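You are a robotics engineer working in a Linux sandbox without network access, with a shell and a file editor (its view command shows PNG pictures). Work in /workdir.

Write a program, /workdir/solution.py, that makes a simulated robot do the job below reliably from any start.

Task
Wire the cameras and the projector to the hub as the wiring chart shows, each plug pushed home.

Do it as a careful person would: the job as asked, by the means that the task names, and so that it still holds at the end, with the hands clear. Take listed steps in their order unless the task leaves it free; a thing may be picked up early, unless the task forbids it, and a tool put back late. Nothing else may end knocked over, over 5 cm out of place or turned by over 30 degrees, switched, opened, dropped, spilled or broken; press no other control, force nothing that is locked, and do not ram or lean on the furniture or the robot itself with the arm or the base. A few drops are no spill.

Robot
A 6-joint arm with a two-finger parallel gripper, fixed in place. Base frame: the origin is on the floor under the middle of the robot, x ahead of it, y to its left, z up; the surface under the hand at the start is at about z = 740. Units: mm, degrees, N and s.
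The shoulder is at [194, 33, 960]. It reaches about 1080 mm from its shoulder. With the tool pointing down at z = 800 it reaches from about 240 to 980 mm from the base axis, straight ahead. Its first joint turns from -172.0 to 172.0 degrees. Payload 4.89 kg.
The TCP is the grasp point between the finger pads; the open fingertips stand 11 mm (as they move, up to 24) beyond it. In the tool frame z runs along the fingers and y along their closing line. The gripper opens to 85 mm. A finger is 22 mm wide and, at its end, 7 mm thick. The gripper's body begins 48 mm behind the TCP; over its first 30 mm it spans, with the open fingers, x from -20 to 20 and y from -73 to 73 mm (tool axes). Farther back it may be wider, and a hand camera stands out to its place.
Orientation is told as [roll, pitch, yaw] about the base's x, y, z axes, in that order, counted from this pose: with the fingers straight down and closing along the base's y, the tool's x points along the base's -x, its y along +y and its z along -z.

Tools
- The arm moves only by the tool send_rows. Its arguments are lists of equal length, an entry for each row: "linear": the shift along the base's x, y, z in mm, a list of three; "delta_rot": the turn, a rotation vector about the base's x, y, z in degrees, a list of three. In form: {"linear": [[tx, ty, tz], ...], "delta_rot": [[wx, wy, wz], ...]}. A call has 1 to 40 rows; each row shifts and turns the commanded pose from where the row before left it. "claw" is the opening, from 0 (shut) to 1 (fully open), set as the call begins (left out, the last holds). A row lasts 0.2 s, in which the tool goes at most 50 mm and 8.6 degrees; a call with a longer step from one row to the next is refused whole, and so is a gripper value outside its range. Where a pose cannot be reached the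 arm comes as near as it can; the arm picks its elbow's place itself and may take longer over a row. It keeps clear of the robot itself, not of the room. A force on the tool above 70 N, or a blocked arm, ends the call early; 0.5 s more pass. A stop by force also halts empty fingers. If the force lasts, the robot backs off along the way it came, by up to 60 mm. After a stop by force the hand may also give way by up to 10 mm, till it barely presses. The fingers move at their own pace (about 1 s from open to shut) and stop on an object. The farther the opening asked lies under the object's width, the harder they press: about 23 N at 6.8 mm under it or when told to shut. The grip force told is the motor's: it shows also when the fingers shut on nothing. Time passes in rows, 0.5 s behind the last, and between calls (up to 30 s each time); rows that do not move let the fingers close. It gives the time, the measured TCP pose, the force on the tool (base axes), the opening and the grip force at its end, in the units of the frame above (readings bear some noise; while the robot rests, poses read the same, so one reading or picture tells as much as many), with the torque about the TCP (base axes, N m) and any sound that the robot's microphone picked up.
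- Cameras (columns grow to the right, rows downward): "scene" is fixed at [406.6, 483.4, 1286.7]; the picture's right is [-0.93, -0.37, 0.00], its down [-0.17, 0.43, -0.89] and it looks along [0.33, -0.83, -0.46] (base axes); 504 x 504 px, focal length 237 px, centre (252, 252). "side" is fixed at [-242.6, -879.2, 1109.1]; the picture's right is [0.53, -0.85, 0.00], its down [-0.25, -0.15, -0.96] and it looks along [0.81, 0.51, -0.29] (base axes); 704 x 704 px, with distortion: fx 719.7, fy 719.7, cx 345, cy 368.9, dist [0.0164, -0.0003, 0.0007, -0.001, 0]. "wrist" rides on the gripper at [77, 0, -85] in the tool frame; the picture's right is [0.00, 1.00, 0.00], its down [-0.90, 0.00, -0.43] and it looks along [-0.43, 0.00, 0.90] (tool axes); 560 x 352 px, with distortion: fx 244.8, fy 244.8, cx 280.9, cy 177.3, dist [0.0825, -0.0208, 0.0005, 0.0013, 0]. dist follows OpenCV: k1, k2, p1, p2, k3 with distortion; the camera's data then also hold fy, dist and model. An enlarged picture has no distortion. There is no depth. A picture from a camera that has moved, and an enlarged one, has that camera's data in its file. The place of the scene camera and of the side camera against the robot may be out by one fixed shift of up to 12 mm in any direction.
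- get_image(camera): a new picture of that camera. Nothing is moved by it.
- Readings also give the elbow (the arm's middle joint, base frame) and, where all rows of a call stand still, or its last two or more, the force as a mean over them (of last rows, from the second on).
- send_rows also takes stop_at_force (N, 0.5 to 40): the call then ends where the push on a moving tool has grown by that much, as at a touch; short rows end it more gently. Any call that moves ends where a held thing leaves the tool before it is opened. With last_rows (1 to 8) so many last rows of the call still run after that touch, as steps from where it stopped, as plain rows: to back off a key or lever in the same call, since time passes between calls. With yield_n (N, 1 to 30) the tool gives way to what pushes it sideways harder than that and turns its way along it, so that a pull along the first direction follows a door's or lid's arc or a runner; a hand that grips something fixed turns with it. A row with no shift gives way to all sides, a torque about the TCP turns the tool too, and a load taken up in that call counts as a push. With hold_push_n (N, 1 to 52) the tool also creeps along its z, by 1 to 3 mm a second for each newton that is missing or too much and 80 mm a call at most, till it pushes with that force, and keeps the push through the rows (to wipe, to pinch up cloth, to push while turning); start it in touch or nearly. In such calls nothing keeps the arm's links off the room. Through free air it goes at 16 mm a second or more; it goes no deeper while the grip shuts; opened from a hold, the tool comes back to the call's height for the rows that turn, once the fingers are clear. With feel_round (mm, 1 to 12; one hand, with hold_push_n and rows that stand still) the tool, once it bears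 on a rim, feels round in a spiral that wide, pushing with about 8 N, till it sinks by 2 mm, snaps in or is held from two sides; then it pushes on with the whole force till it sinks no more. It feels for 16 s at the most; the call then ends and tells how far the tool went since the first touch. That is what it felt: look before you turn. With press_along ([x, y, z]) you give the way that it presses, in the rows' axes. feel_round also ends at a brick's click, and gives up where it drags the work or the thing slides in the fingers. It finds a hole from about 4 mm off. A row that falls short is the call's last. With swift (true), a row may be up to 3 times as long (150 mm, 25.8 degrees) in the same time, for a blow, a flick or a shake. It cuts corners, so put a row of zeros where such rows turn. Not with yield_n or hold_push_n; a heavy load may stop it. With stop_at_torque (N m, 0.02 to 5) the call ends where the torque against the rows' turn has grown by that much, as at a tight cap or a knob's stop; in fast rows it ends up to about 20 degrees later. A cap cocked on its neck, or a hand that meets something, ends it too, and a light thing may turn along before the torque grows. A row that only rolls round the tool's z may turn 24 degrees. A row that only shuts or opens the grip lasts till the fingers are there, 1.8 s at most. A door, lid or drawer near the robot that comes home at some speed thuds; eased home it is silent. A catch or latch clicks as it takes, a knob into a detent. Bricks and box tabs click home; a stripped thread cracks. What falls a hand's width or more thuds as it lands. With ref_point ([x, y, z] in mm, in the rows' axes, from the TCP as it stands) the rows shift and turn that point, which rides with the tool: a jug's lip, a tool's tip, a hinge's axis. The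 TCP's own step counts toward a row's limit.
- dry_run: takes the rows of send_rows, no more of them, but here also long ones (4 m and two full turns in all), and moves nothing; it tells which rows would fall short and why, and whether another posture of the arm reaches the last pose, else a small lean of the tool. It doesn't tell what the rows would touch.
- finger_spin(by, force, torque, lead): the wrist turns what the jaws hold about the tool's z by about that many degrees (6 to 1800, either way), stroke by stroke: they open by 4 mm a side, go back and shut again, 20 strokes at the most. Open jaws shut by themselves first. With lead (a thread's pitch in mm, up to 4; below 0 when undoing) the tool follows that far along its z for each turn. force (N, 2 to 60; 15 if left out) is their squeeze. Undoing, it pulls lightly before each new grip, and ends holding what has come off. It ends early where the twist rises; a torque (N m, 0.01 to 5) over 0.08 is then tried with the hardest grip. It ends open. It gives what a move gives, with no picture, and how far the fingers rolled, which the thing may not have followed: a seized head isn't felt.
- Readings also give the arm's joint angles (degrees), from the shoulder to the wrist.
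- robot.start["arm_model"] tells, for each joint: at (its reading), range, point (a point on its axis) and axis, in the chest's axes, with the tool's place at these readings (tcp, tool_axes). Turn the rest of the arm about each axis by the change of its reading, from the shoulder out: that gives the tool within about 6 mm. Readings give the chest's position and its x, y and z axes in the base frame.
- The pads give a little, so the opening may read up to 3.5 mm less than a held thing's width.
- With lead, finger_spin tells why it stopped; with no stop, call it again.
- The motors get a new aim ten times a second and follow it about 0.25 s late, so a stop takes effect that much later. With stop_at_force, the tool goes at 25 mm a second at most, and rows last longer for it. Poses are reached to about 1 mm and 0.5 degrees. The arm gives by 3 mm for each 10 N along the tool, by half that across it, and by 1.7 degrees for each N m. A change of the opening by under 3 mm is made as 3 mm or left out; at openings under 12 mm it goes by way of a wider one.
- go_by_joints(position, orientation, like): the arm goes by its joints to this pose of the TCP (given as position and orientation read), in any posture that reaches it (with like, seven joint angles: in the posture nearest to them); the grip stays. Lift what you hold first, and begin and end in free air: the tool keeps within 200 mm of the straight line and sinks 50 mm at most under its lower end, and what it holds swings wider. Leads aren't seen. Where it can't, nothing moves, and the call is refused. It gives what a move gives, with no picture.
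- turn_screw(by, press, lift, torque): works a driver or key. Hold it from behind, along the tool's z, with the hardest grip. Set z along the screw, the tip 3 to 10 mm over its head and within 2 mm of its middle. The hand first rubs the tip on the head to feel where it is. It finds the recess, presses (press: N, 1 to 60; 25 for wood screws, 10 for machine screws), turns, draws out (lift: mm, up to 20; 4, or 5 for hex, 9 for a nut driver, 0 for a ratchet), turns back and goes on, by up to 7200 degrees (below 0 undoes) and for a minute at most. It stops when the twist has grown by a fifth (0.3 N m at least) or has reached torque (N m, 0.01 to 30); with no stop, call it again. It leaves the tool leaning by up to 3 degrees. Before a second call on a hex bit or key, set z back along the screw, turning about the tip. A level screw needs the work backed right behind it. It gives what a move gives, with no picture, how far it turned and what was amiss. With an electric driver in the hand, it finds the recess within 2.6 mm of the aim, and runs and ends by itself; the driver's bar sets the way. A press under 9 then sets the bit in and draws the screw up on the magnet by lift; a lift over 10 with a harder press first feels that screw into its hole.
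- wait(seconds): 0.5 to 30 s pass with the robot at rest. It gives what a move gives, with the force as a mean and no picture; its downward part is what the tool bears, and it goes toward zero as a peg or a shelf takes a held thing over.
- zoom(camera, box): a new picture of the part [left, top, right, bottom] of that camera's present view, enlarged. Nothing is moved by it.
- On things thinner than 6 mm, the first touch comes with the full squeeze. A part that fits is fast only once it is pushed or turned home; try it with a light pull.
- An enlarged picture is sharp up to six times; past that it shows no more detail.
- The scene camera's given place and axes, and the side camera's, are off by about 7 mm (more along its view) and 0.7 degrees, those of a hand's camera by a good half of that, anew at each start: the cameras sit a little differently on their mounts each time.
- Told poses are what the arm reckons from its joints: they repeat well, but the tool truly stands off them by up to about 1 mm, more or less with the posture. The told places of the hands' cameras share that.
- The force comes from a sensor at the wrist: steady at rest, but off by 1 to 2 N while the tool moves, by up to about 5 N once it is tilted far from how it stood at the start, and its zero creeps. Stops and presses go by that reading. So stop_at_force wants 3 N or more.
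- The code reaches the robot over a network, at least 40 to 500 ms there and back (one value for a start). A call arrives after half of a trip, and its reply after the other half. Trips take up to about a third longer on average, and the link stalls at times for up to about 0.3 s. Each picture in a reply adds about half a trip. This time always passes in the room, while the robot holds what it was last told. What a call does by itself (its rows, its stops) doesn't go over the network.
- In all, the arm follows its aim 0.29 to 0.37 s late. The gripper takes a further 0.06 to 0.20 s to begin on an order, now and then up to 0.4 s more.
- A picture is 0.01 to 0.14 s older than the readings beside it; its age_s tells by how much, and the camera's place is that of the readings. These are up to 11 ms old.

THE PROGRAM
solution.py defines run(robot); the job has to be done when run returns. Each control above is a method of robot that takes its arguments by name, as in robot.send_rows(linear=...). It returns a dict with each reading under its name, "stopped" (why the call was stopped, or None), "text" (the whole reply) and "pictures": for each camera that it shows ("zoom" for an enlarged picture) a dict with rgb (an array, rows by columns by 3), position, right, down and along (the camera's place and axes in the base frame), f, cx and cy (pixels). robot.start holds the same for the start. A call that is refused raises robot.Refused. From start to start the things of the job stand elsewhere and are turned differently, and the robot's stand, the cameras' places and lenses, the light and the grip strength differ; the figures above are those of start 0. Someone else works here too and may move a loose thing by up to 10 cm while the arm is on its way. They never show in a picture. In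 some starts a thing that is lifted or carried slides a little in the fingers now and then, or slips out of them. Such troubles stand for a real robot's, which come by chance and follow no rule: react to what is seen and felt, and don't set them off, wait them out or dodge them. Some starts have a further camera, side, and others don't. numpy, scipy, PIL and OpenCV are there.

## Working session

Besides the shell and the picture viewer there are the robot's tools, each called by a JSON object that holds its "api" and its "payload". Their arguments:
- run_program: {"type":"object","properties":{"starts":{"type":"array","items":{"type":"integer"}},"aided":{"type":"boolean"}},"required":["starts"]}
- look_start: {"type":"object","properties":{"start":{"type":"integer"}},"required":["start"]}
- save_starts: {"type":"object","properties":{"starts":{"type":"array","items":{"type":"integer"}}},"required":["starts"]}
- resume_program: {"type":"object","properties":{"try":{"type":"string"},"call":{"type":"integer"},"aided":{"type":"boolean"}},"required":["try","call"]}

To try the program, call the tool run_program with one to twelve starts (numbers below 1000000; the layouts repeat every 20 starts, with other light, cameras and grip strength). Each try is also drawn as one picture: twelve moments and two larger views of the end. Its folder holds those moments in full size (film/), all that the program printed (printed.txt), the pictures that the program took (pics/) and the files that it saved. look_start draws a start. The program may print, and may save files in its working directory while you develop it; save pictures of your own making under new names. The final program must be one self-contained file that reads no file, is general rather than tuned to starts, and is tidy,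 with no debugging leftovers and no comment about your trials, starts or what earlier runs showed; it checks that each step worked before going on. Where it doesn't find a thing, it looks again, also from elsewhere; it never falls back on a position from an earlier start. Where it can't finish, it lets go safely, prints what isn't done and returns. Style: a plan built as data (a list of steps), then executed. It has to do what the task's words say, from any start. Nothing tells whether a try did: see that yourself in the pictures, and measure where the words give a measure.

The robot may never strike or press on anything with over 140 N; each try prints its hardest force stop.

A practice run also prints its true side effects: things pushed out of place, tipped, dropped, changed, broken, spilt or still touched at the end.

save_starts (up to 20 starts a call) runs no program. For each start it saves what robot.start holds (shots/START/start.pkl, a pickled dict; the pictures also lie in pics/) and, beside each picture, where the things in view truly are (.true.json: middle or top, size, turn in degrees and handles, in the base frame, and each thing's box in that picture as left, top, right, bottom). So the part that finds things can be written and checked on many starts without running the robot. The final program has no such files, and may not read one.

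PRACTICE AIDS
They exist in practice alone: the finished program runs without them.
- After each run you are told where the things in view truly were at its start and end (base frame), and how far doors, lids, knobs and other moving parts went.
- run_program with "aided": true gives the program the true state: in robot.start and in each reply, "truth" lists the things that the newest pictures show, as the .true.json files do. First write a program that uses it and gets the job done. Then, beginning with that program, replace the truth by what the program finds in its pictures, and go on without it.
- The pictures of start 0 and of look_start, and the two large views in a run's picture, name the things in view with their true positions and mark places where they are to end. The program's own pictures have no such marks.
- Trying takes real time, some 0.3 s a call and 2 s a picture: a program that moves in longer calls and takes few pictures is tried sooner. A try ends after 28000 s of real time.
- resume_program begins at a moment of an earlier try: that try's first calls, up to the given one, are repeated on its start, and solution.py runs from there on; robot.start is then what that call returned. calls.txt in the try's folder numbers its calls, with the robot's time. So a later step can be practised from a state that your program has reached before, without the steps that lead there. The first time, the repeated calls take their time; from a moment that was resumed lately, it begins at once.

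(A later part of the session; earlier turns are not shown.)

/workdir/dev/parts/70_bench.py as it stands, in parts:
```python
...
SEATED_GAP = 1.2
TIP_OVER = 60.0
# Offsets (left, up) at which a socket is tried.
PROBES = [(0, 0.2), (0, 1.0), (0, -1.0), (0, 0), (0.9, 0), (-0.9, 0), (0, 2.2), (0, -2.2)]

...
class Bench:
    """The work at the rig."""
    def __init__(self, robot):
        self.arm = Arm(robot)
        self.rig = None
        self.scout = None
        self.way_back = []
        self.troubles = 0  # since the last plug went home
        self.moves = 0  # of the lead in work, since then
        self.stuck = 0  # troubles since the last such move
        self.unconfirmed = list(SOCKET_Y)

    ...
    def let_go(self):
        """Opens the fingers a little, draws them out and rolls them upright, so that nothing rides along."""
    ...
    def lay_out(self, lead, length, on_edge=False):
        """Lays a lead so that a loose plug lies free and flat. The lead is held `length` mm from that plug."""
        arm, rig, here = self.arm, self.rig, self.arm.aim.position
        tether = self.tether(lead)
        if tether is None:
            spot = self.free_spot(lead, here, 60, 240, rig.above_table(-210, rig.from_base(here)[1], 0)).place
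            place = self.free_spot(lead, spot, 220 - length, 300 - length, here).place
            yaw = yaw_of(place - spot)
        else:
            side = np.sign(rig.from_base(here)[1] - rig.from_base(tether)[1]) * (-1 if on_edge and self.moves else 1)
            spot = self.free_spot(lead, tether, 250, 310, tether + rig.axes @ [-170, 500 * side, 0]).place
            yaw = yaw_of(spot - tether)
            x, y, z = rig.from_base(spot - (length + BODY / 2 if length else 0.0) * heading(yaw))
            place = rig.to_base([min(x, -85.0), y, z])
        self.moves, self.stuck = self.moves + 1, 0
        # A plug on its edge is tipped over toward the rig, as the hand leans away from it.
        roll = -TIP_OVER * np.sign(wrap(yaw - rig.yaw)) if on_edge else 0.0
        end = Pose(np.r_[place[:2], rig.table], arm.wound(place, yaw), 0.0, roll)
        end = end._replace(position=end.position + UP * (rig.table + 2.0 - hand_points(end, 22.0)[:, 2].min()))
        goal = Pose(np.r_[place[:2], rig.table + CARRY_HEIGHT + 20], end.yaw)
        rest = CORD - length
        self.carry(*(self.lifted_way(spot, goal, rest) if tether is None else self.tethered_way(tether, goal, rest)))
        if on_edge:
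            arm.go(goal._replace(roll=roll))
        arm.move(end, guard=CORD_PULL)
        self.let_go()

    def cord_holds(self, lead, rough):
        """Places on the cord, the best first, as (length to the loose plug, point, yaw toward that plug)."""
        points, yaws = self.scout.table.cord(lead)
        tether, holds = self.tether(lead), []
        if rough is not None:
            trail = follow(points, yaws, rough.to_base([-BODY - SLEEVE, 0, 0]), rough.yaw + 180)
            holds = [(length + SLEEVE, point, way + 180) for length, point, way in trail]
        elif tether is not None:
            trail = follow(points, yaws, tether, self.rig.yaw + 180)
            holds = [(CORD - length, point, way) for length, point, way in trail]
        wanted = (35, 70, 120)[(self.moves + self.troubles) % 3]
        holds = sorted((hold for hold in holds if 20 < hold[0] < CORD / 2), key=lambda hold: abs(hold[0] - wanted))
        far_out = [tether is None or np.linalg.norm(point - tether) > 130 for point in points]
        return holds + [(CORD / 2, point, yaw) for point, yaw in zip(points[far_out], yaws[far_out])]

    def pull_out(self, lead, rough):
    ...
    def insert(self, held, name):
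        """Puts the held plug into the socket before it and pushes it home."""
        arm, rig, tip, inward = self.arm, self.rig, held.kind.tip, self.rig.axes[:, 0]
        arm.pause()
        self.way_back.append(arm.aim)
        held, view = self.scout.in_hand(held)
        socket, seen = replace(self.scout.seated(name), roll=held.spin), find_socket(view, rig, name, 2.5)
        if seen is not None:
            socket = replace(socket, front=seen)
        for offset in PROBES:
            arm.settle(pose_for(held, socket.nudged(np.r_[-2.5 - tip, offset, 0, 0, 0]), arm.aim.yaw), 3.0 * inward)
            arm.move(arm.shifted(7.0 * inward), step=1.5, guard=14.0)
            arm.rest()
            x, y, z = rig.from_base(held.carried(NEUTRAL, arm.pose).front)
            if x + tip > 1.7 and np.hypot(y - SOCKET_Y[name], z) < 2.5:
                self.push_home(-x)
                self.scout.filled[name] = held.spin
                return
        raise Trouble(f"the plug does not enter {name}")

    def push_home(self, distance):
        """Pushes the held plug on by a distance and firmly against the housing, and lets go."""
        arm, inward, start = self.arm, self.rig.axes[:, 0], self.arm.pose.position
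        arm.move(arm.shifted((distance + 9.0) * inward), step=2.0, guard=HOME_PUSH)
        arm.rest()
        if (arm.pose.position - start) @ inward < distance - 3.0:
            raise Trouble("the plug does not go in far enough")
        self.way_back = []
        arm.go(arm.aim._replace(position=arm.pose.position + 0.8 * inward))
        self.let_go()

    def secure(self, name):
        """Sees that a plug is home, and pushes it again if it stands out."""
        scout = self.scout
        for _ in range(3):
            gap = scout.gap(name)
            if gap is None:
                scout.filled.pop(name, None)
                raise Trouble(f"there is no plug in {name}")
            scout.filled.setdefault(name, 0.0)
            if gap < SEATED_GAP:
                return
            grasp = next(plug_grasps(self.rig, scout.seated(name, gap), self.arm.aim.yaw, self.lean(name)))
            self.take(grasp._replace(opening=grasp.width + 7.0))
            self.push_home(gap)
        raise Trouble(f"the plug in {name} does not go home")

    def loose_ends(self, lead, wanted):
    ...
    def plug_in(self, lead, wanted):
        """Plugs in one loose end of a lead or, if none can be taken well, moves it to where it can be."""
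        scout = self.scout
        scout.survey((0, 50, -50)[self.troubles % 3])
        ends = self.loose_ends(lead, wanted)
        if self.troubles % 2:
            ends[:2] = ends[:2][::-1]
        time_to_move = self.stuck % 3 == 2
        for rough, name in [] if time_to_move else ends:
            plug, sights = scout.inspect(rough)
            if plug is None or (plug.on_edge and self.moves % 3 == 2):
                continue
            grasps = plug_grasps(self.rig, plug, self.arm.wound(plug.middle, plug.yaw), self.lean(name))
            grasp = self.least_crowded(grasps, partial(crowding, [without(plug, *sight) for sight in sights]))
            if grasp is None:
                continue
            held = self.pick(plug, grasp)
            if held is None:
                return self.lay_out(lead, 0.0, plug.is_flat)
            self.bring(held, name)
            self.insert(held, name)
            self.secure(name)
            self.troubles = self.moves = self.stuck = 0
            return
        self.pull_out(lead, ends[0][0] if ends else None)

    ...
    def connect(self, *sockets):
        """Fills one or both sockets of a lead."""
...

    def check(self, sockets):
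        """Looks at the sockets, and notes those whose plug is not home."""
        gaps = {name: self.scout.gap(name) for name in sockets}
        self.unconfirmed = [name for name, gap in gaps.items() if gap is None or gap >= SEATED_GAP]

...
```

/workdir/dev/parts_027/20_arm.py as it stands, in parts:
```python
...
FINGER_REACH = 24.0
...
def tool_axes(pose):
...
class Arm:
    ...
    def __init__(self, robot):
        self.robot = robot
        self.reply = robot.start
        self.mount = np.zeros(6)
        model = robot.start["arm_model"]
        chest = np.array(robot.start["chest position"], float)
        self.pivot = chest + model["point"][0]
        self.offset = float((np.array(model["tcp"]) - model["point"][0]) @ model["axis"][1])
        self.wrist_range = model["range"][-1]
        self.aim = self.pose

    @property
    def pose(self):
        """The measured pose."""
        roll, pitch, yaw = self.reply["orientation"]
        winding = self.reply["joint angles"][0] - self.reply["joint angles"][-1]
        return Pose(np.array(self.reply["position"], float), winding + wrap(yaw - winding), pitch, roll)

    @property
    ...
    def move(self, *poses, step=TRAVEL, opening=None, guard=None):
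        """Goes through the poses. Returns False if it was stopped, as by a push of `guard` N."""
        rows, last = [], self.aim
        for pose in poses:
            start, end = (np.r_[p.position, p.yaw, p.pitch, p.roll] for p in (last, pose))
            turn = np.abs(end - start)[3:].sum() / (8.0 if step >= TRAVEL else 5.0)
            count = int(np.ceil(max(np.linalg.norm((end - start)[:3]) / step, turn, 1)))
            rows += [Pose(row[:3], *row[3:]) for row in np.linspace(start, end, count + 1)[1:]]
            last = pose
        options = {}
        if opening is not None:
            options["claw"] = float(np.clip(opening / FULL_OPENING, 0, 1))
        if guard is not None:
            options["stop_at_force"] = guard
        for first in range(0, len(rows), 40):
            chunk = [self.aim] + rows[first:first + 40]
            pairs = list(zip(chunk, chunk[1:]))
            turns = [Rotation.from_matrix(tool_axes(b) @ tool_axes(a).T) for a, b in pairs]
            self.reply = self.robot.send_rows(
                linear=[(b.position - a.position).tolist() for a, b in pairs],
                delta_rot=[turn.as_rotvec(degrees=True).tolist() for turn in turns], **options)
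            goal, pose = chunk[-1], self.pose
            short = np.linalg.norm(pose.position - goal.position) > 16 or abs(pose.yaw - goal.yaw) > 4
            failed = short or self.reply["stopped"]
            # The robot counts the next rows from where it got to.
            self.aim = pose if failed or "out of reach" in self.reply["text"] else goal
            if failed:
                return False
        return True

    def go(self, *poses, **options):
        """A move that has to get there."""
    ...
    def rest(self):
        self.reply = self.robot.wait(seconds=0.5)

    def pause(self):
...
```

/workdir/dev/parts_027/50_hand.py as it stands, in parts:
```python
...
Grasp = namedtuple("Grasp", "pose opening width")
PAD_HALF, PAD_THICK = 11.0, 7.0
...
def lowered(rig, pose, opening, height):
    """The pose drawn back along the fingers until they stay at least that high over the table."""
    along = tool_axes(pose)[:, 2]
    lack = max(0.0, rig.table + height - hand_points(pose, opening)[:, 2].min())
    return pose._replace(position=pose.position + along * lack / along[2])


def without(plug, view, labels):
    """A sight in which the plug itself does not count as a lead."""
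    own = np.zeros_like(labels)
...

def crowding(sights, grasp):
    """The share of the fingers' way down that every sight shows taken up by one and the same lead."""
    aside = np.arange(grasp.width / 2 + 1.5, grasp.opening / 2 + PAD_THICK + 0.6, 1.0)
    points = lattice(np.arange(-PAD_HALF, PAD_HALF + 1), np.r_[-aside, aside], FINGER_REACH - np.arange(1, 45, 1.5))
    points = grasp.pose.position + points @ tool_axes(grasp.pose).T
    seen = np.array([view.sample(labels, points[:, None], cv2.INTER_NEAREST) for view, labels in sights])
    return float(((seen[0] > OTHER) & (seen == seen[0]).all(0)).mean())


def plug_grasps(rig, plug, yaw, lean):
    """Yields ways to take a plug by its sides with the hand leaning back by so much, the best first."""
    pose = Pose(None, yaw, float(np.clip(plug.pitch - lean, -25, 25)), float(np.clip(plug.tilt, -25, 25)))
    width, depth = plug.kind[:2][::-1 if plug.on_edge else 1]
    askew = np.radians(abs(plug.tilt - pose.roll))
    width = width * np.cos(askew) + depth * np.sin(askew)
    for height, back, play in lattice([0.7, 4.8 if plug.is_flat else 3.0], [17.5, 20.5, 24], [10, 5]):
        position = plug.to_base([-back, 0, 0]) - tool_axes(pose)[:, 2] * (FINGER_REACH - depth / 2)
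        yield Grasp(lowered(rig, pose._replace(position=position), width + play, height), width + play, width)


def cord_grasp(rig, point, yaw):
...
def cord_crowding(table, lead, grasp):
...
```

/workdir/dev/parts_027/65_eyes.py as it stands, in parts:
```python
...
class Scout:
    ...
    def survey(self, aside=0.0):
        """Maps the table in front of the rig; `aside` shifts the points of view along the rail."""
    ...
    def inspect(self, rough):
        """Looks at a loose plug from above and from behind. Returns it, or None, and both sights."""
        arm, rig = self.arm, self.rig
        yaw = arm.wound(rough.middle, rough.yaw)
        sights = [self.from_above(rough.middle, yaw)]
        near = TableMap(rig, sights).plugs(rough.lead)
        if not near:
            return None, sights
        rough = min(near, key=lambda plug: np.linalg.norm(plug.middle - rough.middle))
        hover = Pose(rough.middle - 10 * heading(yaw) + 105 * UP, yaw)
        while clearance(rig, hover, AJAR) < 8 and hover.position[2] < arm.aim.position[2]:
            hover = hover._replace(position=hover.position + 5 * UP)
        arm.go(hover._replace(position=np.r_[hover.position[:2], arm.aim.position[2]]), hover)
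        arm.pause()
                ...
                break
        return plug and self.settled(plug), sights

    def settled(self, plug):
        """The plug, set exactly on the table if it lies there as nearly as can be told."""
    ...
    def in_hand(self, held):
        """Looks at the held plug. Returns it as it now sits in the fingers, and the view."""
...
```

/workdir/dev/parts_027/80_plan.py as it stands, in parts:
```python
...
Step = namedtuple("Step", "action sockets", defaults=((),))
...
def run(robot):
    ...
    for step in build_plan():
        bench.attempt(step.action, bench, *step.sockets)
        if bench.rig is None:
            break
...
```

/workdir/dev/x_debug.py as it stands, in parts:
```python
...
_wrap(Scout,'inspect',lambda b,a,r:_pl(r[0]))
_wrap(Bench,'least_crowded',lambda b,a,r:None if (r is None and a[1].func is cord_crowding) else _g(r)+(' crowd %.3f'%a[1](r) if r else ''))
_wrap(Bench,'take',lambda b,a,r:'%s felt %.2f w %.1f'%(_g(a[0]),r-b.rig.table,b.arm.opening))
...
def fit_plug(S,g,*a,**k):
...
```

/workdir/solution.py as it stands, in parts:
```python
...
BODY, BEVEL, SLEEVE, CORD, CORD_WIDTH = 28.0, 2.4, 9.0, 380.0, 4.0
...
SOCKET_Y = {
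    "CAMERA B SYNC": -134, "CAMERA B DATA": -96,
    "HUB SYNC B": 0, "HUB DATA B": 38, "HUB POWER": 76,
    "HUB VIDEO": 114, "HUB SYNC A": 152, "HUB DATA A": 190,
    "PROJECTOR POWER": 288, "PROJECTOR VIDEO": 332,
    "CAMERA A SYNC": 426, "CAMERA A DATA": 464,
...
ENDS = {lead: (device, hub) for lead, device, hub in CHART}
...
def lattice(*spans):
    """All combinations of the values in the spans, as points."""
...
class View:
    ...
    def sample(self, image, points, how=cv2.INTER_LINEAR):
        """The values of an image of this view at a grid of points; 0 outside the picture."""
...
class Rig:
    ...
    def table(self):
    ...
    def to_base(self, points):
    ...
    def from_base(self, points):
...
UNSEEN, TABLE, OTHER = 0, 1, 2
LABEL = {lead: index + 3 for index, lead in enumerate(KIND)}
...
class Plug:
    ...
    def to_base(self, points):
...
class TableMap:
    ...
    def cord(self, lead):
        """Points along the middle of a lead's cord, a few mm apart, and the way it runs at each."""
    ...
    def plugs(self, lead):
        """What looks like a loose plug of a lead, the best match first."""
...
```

View /workdir/pics/m.png

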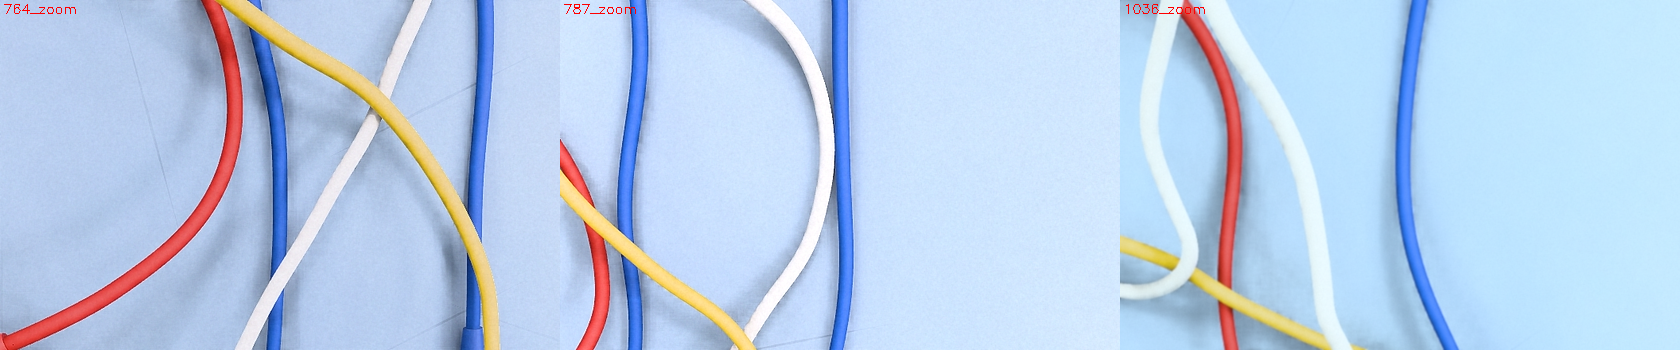

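```bash
cd /workdir; python3 - <<'E'
def sub(f,a,b):
    s=open(f).read(); assert s.count(a)==1,(f,a,s.count(a)); open(f,'w').write(s.replace(a,b))
# 1 white: benefit of the doubt for lying on the table
sub('dev/parts/65_eyes.py','''                break
        return plug and self.settled(plug), sights
''','''                break
        # The white plug's edges are unsure, so it counts as lying on the table unless it clearly does not.
        if plug and rough.lead == "white":
            lying, lying_share = fit_plug(cues, rough, [5, 5, 0.1, 10, 0.1, 0.1])
            plug = lying if share < min(lying_share + 0.12, 0.97) else plug
        return plug and self.settled(plug), sights
''')
# 2 snaps
f='dev/parts/20_arm.py'
sub(f,'''        self.aim = self.pose

    @property
    def pose''','''        self.aim = self.pose
        self.snaps = 0  # heard so far

    def note(self, reply):
        self.reply = reply
        self.snaps += "snap" in reply["text"]

    @property
    def pose''')
sub(f,'''            self.reply = self.robot.send_rows(
                linear=[(b.position - a.position).tolist() for a, b in pairs],
                delta_rot=[turn.as_rotvec(degrees=True).tolist() for turn in turns], **options)
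''','''            self.note(self.robot.send_rows(
                linear=[(b.position - a.position).tolist() for a, b in pairs],
                delta_rot=[turn.as_rotvec(degrees=True).tolist() for turn in turns], **options))
''')
sub(f,'''        self.reply = self.robot.wait(seconds=0.5)
''','''        self.note(self.robot.wait(seconds=0.5))
''')
f='dev/parts/70_bench.py'
sub(f,'''        held, view = self.scout.in_hand(held)
''','''        held, view = self.scout.in_hand(held)
        snaps = arm.snaps
''')
sub(f,'''                self.push_home(-x)
                self.scout.filled[name] = held.spin
                return
''','''                self.push_home(-x)
                if arm.snaps == snaps:
                    self.scout.in_hand(held)  # it may have slid in the fingers instead of going in
                self.scout.filled[name] = held.spin
                return self.let_go()
''')
sub(f,'''firmly against the housing, and lets go."""''','''firmly against the housing, then eases off."""''')
sub(f,'''        self.way_back = []
        arm.go(arm.aim._replace(position=arm.pose.position + 0.8 * inward))
        self.let_go()
''','''        arm.go(arm.aim._replace(position=arm.pose.position + 0.8 * inward))
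''')
sub(f,'''            self.push_home(gap)
''','''            self.push_home(gap)
            self.let_go()
''')
# 3 other side on later moves
sub(f,'''(-1 if on_edge and self.moves else 1)''','''(-1 if self.moves else 1)''')
# 5 covered
sub(f,'''partial(crowding, [without(plug, *sight) for sight in sights]))''','''crowding(plug, sights))''')
f='dev/parts/50_hand.py'
s=open(f).read()
a=s.index('def crowding'); b=s.index('def plug_grasps')
s=s[:a]+'''def crowding(plug, sights):
    """A measure for grasps of a plug: how much cords lie over the plug, or in the fingers' way down.

    A place counts as taken up where every sight shows one and the same lead.
    """
    view, labels = sights[0]
    over = view.sample(labels, plug.to_base(lattice(np.arange(-25, -1), [-3, 0, 3], [0]))[:, None], cv2.INTER_NEAREST)
    covered = np.mean((over > OTHER) & (over != LABEL[plug.lead]))
    sights = [without(plug, *sight) for sight in sights]

    def measure(grasp):
        aside = np.arange(grasp.width / 2 + 1.5, grasp.opening / 2 + PAD_THICK + 0.6, 1.0)
        way = lattice(np.arange(-PAD_HALF, PAD_HALF + 1), np.r_[-aside, aside], FINGER_REACH - np.arange(1, 45, 1.5))
        way = grasp.pose.position + way @ tool_axes(grasp.pose).T
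        seen = np.array([view.sample(labels, way[:, None], cv2.INTER_NEAREST) for view, labels in sights])
        return float(covered + ((seen[0] > OTHER) & (seen == seen[0]).all(0)).mean())

    return measure


'''+s[b:]
open(f,'w').write(s)
# 4 depth rule
sub(f,'''    for height, back, play in lattice([0.7, 4.8 if plug.is_flat else 3.0], [17.5, 20.5, 24], [10, 5]):
        position = plug.to_base([-back, 0, 0]) - tool_axes(pose)[:, 2] * (FINGER_REACH - depth / 2)
        yield Grasp(lowered(rig, pose._replace(position=position), width + play, height), width + play, width)
''','''    along = tool_axes(pose)[:, 2]
    for height, back, play in lattice([0.7, 4.8 if plug.is_flat else 3.0], [17.5, 20.5, 24], [10, 5]):
        point = plug.to_base([-back, 0, 0])
        taking = lowered(rig, pose._replace(position=point - along * (FINGER_REACH - depth / 2)), width + play, height)
        if (point - taking.position) @ along < FINGER_REACH + 0.5:
            yield Grasp(taking, width + play, width)
''')
# 6 uncrowded cord holds first
f='dev/parts/70_bench.py'
sub(f,'''        return holds + [(CORD / 2, point, yaw) for point, yaw in zip(points[far_out], yaws[far_out])]
''','''        holds += [(CORD / 2, point, yaw) for point, yaw in zip(points[far_out], yaws[far_out])]
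        return sorted(holds, key=lambda hold: cord_crowding(table, lead, cord_grasp(self.rig, *hold[1:])) > 0.03)
''')
sub(f,'''        points, yaws = self.scout.table.cord(lead)
        tether, holds = self.tether(lead), []
''','''        table, tether, holds = self.scout.table, self.tether(lead), []
        points, yaws = table.cord(lead)
''')
# 7 ahead of turn
sub(f,'''    def check(self, sockets):''','''    def connect_if_under(self, lead, other):
        """Connects a lead ahead of its turn if one of its plugs lies where the other lead's loop is going to be."""
        left, right = (SOCKET_Y[name] for name in ENDS[other])
        for plug in self.scout.table.plugs(lead)[:2]:
            x, y, _ = self.rig.from_base(plug.middle)
            if np.hypot(x / LOOP_DEPTH, (2 * y - left - right) / (abs(left - right) + 2 * BODY)) < 1:
                return self.connect(*ENDS[lead])

    def check(self, sockets):''')
sub(f,'''TIP_OVER = 60.0
''','''TIP_OVER = 60.0
LOOP_DEPTH = 165.0
''')
f='dev/parts/80_plan.py'
s=open(f).read()
a=s.index('Step = '); b=s.index('def run')
s=s[:a]+'''Step = namedtuple("Step", "action arguments", defaults=((),))


def build_plan():
    """The steps of the job.

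    A lead that is plugged in at both ends lies in a loop over the table in front of its sockets, so the leads
    under that loop have to be gone before. Yellow and green each lie under the other's loop: yellow is first
    taken away by its hub end, and finished once green is done.
    """
    camera_end, hub_end = ENDS["yellow"]
    return [
        Step(Bench.find_rig),
        Step(Bench.connect, ENDS["red"]),
        Step(Bench.connect, ENDS["white"]),
        Step(Bench.connect, (hub_end,)),
        Step(Bench.connect, ENDS["purple"]),
        Step(Bench.connect, ENDS["green"]),
        Step(Bench.connect_if_under, ("blue", "yellow")),
        Step(Bench.connect, (camera_end,)),
        Step(Bench.connect, ENDS["blue"]),
        Step(Bench.confirm, tuple(reversed(SOCKET_Y))),
        Step(Bench.withdraw),
    ]


'''+s[b:].replace('step.sockets','step.arguments')
open(f,'w').write(s)
sub('dev/x_debug.py',"a[1].func is cord_crowding","getattr(a[1],'func',0) is cord_crowding")
E
grep -n 'next(plug_grasps' dev/parts/70_bench.py; dev/build.sh; awk 'length>120' solution.py; python3 -m pyflakes solution.py 2>&1 | head
```

```text
298:            grasp = next(plug_grasps(self.rig, scout.seated(name, gap), self.arm.aim.yaw, self.lean(name)))
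python3.13: No module named pyflakes
```

```bash
cd /workdir; python3 - <<'E'
def sub(f,a,b):
    s=open(f).read(); assert s.count(a)==1,(f,a,s.count(a)); open(f,'w').write(s.replace(a,b))
sub('dev/parts/70_bench.py','''        left, right = (SOCKET_Y[name] for name in ENDS[other])
''','''        left, right = (SOCKET_Y[name] for name in ENDS[other])
        self.scout.survey()
''')
E
grep -v '^     ' runs/027_start179/log.txt | grep -B7 -A3 'fell short' | cut -c1-170; grep -n 'fell short' runs/027_start179/printed.txt; K=3 dev/sum.sh 027_start179 027_start159 027_start167 027_start156 027_start147 027_start149 027_start169| cut -c1-110
```

```text
[443 853s] cord width 4.12 lift 0
[451 868s] take [-240.0, 71.0, 24.0] y121 p0 r0 open 14 felt -1.14 w 2.4
[460 888s] lay_out RELOCATED ('green', np.float64(32.29760988913524)) at [-149.0, 73.0, 76.0]
[469 903s] survey 
[469 903s] loose_ends green([-163.0, 92.0, 5.5] y132 p0.0 r0.0)>HUB DATA B
[475 913s] inspect green([-163.8, 93.4, 8.3] y129 p-0.0 r134.8)
[475 913s] least_crowded [-170.1, 83.8, 31.7] y129 p-0 r-25 open 30 crowd 0.000
[476 915s] take TROUBLE the arm fell short
[476 915s] pick TROUBLE the arm fell short
[479 920s] put_back 
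[488 933s] survey 
[488 933s] loose_ends green([-163.0, 95.0, 5.5] y126 p0.0 r0.0)>HUB DATA B green([-131.0, 27.0, 8.5] y72 p0.0 r90.0)>HUB DATA B
[491 939s] inspect None
[497 946s] inspect green([-163.9, 93.5, 8.3] y129 p-0.7 r135.4)
[497 946s] least_crowded [-170.1, 83.6, 31.8] y129 p-1 r-25 open 30 crowd 0.000
[498 948s] take TROUBLE the arm fell short
[498 948s] pick TROUBLE the arm fell short
[501 953s] put_back 
[510 966s] survey 
[510 966s] loose_ends green([-162.0, 93.0, 5.5] y126 p0.0 r0.0)>HUB DATA B
1:Trouble: the arm fell short
2:Trouble: the arm fell short
== 027_start179 snaps 12 gaps -0.26 -0.22 -0.38 -0.28 -0.24 -0.43 -0.34 -0.61 -0.08 -0.48 -0.52 -0.33 
[440 850s] least_crowded None
[440 850s] least_crowded [-240.0, 72.0, 24.0] y121 p0 r0 open 14 crowd 0.001
[443 853s] least_crowded [-240.0, 71.0, 24.0] y121 p0 r0 open 14 crowd 0.001
[460 888s] lay_out RELOCATED ('green', np.float64(32.29760988913524)) at [-149.0, 73.0, 76.0]
[476 915s] take TROUBLE the arm fell short
[476 915s] pick TROUBLE the arm fell short
[491 939s] inspect None
[498 948s] take TROUBLE the arm fell short
[498 948s] pick TROUBLE the arm fell short
[530 1009s] lay_out RELOCATED ('green', np.float64(32.96205541832782)) at [-162.0, 77.0, 76.0]
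 . 208 send [-201.92, 369.88, 22.96] [0.2, 0.1, 93.3] F [0.3, 0.1, 0.7] w 31.5 stopped in row 9: the force
 . 569 send [-10.91, 25.96, 72.76] [22.2, 1.8, -0.2] F [-0.1, -1.7, 1.2] w 0.0 stopped in row 8: the held 
 . 574 send [-10.34, 17.9, 90.86] [22.3, 1.7, -0.1] F [-1.5, -1.2, 2.5] w 12.9 stopped in row 1: the force
== 027_start159 snaps 12 gaps -0.01 -0.07 0.22 -0.03 0.12 -0.1 0.09 -0.26 0.35 -0.08 -0.25 -0.16 
[432 979s] least_crowded None
[432 979s] least_crowded [-240.0, 65.0, 24.0] y123 p0 r0 open 14 crowd 0.004
[452 1024s] lay_out RELOCATED ('green', np.float64(37.89786941545609)) at [-147.0, 67.0, 76.0]
[479 1077s] TEXT heard: thud
[480 1081s] bring TROUBLE the lead has slipped out of the fingers
[592 1285s] least_crowded [-196.5, 218.7, 24.7] y56 p0 r0 open 22 crowd 0.001
 . 439 send [-239.97, 67.51, 25.05] [0.2, -0.1, 121.3] F [-0.8, -0.1, 0.7] w 13.5 stopped in row 6: the fo
 . 472 send [-167.21, 78.35, 30.35] [-24.9, 0.1, 120.3] F [-1.1, 0.4, 1.9] w 28.9 stopped in row 9: the fo
 . 479 send [-135.95, 59.4, 198.35] [-0.1, 0.0, 61.0] F [-1.2, -0.6, 0.1] w 0.0 stopped in row 7: the held
== 027_start167 snaps 12 gaps -0.6 -0.79 -0.66 -0.66 -0.42 -0.6 -0.28 -0.54 -0.63 -0.57 -0.8 -0.47 
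[59 77s] least_crowded None
[83 150s] socket HUB POWER None
[265 513s] in_hand TROUBLE the plug has slid in the fingers
[265 513s] insert TROUBLE the plug has slid in the fingers
[567 1154s] least_crowded None
[573 1160s] least_crowded None
[594 1226s] lay_out RELOCATED ('blue', np.float64(38.1609079560563)) at [-227.0, 280.0, 76.0]
 . 206 send [-201.77, 370.77, 22.78] [0.0, 0.3, 87.3] F [0.1, 0.1, -0.6] w 29.2 stopped in row 9: the forc
== 027_start156 snaps 12 gaps -0.24 -0.52 -0.26 -0.43 -0.38 -0.38 -0.41 -0.19 -0.45 -0.41 -0.51 -0.28 
[60 83s] least_crowded None
[544 1056s] least_crowded None
[599 1174s] least_crowded None
[599 1174s] least_crowded [-184.0, 254.0, 24.0] y-89 p0 r0 open 14 crowd 0.005
[619 1216s] lay_out RELOCATED ('blue', np.float64(76.21929776553054)) at [-180.0, 297.0, 76.0]
[634 1239s] least_crowded None
[654 1276s] lay_out RELOCATED ('blue', np.float64(70.2233892032637)) at [-184.0, 293.0, 76.0]
== 027_start147 snaps 12 gaps -0.06 -0.03 0.13 -0.26 -0.11 -0.27 -0.34 -0.38 -0.36 -0.23 -0.45 -0.44 
[61 87s] least_crowded None
[412 877s] socket HUB DATA B None
[536 1083s] least_crowded None
[542 1093s] least_crowded None
[563 1165s] lay_out RELOCATED ('blue', np.float64(35.738101595605755)) at [-235.0, 276.0, 76.0]
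[634 1323s] pick None
[644 1347s] lay_out RELOCATED ('blue', 0.0, True) at [-163.0, 475.0, 68.0]
 . 303 send [-231.65, -19.63, 25.88] [0.1, -10.1, 69.5] F [-1.1, -0.9, 0.2] w 21.4 stopped in row 8: the f
== 027_start149 snaps 12 gaps -0.02 -0.14 0.04 -0.61 0.19 0.07 -0.28 -0.15 -0.37 -0.51 -0.16 -0.33 
[532 986s] least_crowded None
[538 996s] least_crowded None
[559 1060s] lay_out RELOCATED ('blue', np.float64(33.16297374691468)) at [-219.0, 283.0, 76.0]
 . 299 send [-269.02, -33.45, 25.04] [0.2, 0.0, 83.5] F [-1.2, -0.4, 0.4] w 21.1 stopped in row 9: the for
 . 347 send [-196.28, -197.01, 25.84] [0.0, -5.1, -79.4] F [-0.9, -0.1, 0.5] w 20.8 stopped in row 9: the 
 . 487 send [-190.99, 403.46, 25.04] [0.1, 0.2, 89.6] F [-0.8, -0.1, 0.6] w 21.1 stopped in row 8: the for
== 027_start169 snaps 12 gaps -0.1 0.08 -0.13 -0.35 -0.34 -0.06 -0.47 -0.56 -0.38 -0.55 -0.81 -0.86 
[542 1058s] least_crowded None
[548 1068s] least_crowded None
[569 1134s] lay_out RELOCATED ('blue', np.float64(33.48064995497946)) at [-217.0, 281.0, 76.0]
```

```bash
cd /workdir; grep -v '^     ' runs/027_start156/log.txt | awk -F'[][ ]' '$2>590 && $2<700' | grep -E 'inspect|RELOC|TROUBLE|pick|in_hand|least' | cut -c1-120; echo; grep -v '^     ' runs/027_start159/log.txt | awk -F'[][ ]' '$2>455 && $2<530' | grep -E 'inspect|RELOC|TROUBLE|pick|in_hand|take' | cut -c1-120; echo; awk '/^\[539 /{p=1} /^\[600 /{p=0} p' runs/027_start179/log.txt | grep -v '  fit' | cut -c1-130 | head -50; grep -v '^     ' runs/027_start167/log.txt | awk -F'[][ ]' '$2>240 && $2<270' | cut -c1-120; grep -B4 'in_hand TROUBLE' runs/027_start167/log.txt | cut -c1-120
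```

```text
[599 1174s] inspect blue([-173.8, 165.0, 7.3] y-71 p-4.7 r-3.5)
[599 1174s] least_crowded None
[599 1174s] least_crowded [-184.0, 254.0, 24.0] y-89 p0 r0 open 14 crowd 0.005
[602 1181s] least_crowded [-184.0, 254.0, 24.0] y-88 p0 r0 open 14 crowd 0.000
[619 1216s] lay_out RELOCATED ('blue', np.float64(76.21929776553054)) at [-180.0, 297.0, 76.0]
[634 1239s] inspect blue([-190.7, 209.9, 5.5] y-72 p0.0 r0.0)
[634 1239s] least_crowded None
[634 1239s] least_crowded [-203.0, 294.0, 24.0] y-95 p0 r0 open 14 crowd 0.000
[637 1242s] least_crowded [-203.0, 294.0, 24.0] y-96 p0 r0 open 14 crowd 0.000
[654 1276s] lay_out RELOCATED ('blue', np.float64(70.2233892032637)) at [-184.0, 293.0, 76.0]
[670 1300s] inspect blue([-197.6, 230.2, 5.5] y-65 p0.0 r0.0)
[670 1300s] least_crowded [-199.1, 233.4, 24.7] y-65 p0 r0 open 27 crowd 0.000
[678 1316s] pick blue([17.26, 0.0, -19.52] y0.0 p0.4 r-0.1)
[687 1333s] in_hand blue([17.82, -0.27, -18.51] y0.1 p-3.3 r0.1)

[468 1052s] inspect green([-161.2, 86.3, 9.9] y120 p0.2 r136.0)
[476 1069s] take [-168.3, 78.3, 31.7] y120 p0 r-25 open 30 felt -0.90 w 16.5
[476 1069s] pick green([17.13, 0.0, -24.27] y0.0 p-0.1 r-19.0)
[480 1081s] bring TROUBLE the lead has slipped out of the fingers
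[498 1112s] inspect green([-133.7, 38.8, 7.2] y80 p-0.9 r0.0)
[506 1128s] take [-134.4, 35.1, 25.6] y80 p-1 r0 open 27 felt 0.27 w 17.3
[506 1128s] pick green([17.57, -0.0, -18.1] y0.0 p-0.1 r0.0)
[515 1152s] in_hand green([16.15, 0.18, -17.52] y0.3 p-2.9 r-0.4)

[539 1021s] survey 
[539 1021s] loose_ends green([-170.0, 71.0, 5.5] y120 p0.0 r0.0)>HUB DATA B
[545 1031s] inspect green([-170.3, 71.1, 8.3] y119 p0.2 r135.3)
[545 1031s] least_crowded [-178.2, 62.8, 31.7] y119 p0 r-25 open 30 crowd 0.000
[551 1044s] take [-178.2, 62.8, 31.7] y119 p0 r-25 open 30 felt 0.00 w 17.1
[551 1044s] pick green([17.9, 0.0, -23.28] y0.0 p0.0 r-19.6)
[558 1065s] bring F [1.3, -0.4, 0.8]
     . 559 wait [-34.95, 30.05, 66.86] [19.5, -0.2, -0.1] F [1.5, -0.5, 0.8] w 17.1 
[560 1066s] in_hand green([18.73, -0.11, -22.95] y0.6 p-1.5 r-22.6)
[560 1066s] socket HUB DATA B [0.11, 0.25]
     . 561 send [-29.23, 29.56, 66.86] [22.7, 1.6, 0.0] F [0.6, 0.2, 0.9] w 16.8 
     . 562 wait [-29.44, 29.34, 66.86] [22.7, 1.6, 0.0] F [0.8, 0.2, 0.6] w 16.8 
     . 563 send [-28.66, 29.13, 66.86] [22.7, 1.6, 0.0] F [1.6, -0.5, 0.2] w 16.8 
     . 564 wait [-28.66, 29.13, 66.96] [22.7, 1.6, 0.0] F [1.5, -0.5, 0.1] w 16.8 
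     . 565 send [-29.58, 29.2, 67.36] [22.7, 1.6, 0.0] F [1.7, -0.4, 0.9] w 16.8 
     . 566 wait [-29.58, 29.2, 67.46] [22.7, 1.6, 0.0] F [1.7, -0.4, 0.9] w 16.8 
     . 567 send [-24.06, 29.35, 67.56] [22.7, 1.9, 0.1] F [-4.3, -0.9, 0.8] w 16.8 
     . 568 wait [-24.06, 29.35, 67.56] [22.7, 1.9, 0.1] F [-4.6, -1.1, 1.0] w 16.8 
     . 569 send [-10.91, 25.96, 72.76] [22.2, 1.8, -0.2] F [-0.1, -1.7, 1.2] w 0.0 stopped in row 8: the held thing left the tool;
[569 1076s] TEXT heard: snap
     . 570 wait [-10.91, 25.96, 72.86] [22.3, 1.7, -0.1] F [0.9, -0.8, 1.3] w 0.0 
     . 571 send [-10.84, 25.89, 72.86] [22.3, 1.8, -0.1] F [-4.1, 0.1, 3.9] w 0.0 
     . 572 send [-10.91, 25.96, 72.76] [22.3, 1.7, -0.1] F [0.9, -0.2, 0.7] w 12.9 
     . 573 wait [-10.91, 25.96, 72.86] [22.3, 1.7, -0.1] F [0.8, -0.2, 0.7] w 12.9 
     . 574 send [-10.34, 17.9, 90.86] [22.3, 1.7, -0.1] F [-1.5, -1.2, 2.5] w 12.9 stopped in row 1: the force on the tool changed
[574 1086s] insert HUB DATA B
[577 1089s] gap HUB DATA B -0.12
[586 1099s] survey 
[586 1099s] loose_ends yellow([-175.0, 406.0, 5.5] y84 p0.0 r0.0)>CAMERA A SYNC
[592 1108s] inspect yellow([-175.5, 406.5, 5.5] y86 p0.0 r-0.6)
[592 1108s] least_crowded [-175.7, 403.0, 24.7] y86 p0 r0 open 21 crowd 0.000
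     . 596 send [-174.92, 403.41, 23.56] [0.0, 0.1, 85.5] F [0.8, 0.3, 0.6] w 21.3 stopped in row 9: the force on the tool changed
[241 431s] survey 
[241 431s] loose_ends yellow([-101.0, -34.0, 5.5] y54 p0.0 r0.0)>HUB SYNC A yellow([-129.0, -17.0, 5.5] y78 p0.0 r0.0)>H
[247 439s] inspect yellow([-100.7, -33.6, 5.5] y54 p0.0 r-2.3)
[247 439s] least_crowded [-102.7, -36.4, 24.7] y54 p0 r0 open 21 crowd 0.000
[255 453s] take [-102.7, -36.4, 24.7] y54 p0 r0 open 21 felt -0.52 w 10.9
[255 453s] pick yellow([17.39, 0.0, -19.53] y0.0 p0.1 r-2.3)
[255 453s] lifted_way [-200.0, 412.0, 5.0] room 98
[263 512s] bring F [-0.1, -0.2, -0.3]
[265 513s] in_hand TROUBLE the plug has slid in the fingers
[265 513s] insert TROUBLE the plug has slid in the fingers
[263 512s] bring F [-0.1, -0.2, -0.3]
     . 264 wait [-39.43, 150.81, 64.88] [0.0, 0.1, -0.2] F [-0.2, -0.2, 0.3] w 10.9 
     fit yellow([-33.8, 150.2, 45.8] y0 p-11.5 r-2.3) 0.99
     fit yellow([-33.7, 150.2, 45.7] y0 p-12.2 r-2.2) 0.99
[265 513s] in_hand TROUBLE the plug has slid in the fingers
```

```bash
cd /workdir && ls && ls dev dev/parts && wc -l dev/parts/*.py && cat dev/build.sh
```

```text
dev
pics
runs
shots
solution.py
start0
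dev:
base.py
build.sh
case.txt
drift.py
geo.py
ld.py
m1.py
m2.py
m3.py
maps.py
mont.py
parts
parts_012
parts_016
parts_020
parts_021
parts_024
parts_027
pic_of.py
sum.sh
t_cov.py
t_hand.py
t_insp.py
t_insp1.py
t_insp2.py
t_insp3.py
t_reach.py
t_rig.py
t_roll.py
t_white.py
v1.py
v2.py
v3.py
v4.py
v5.py
v6.py
v7.py
x_collect.py
x_debug.py
x_hang.py
x_resume.py
x_run1.py
x_t1.py
x_t2.py
x_t3.py
x_t4.py
x_t5.py
x_t6.py

dev/parts:
10_head.py
20_arm.py
30_rig.py
40_leads.py
50_hand.py
60_survey.py
65_eyes.py
70_bench.py
80_plan.py
  164 dev/parts/10_head.py
  154 dev/parts/20_arm.py
  136 dev/parts/30_rig.py
  348 dev/parts/40_leads.py
  107 dev/parts/50_hand.py
   87 dev/parts/60_survey.py
  133 dev/parts/65_eyes.py
  387 dev/parts/70_bench.py
   40 dev/parts/80_plan.py
 1556 total
#!/bin/bash
cd /workdir; cat dev/parts/*.py "$@" > solution.py; python3 -c "import ast;ast.parse(open('solution.py').read())"
```

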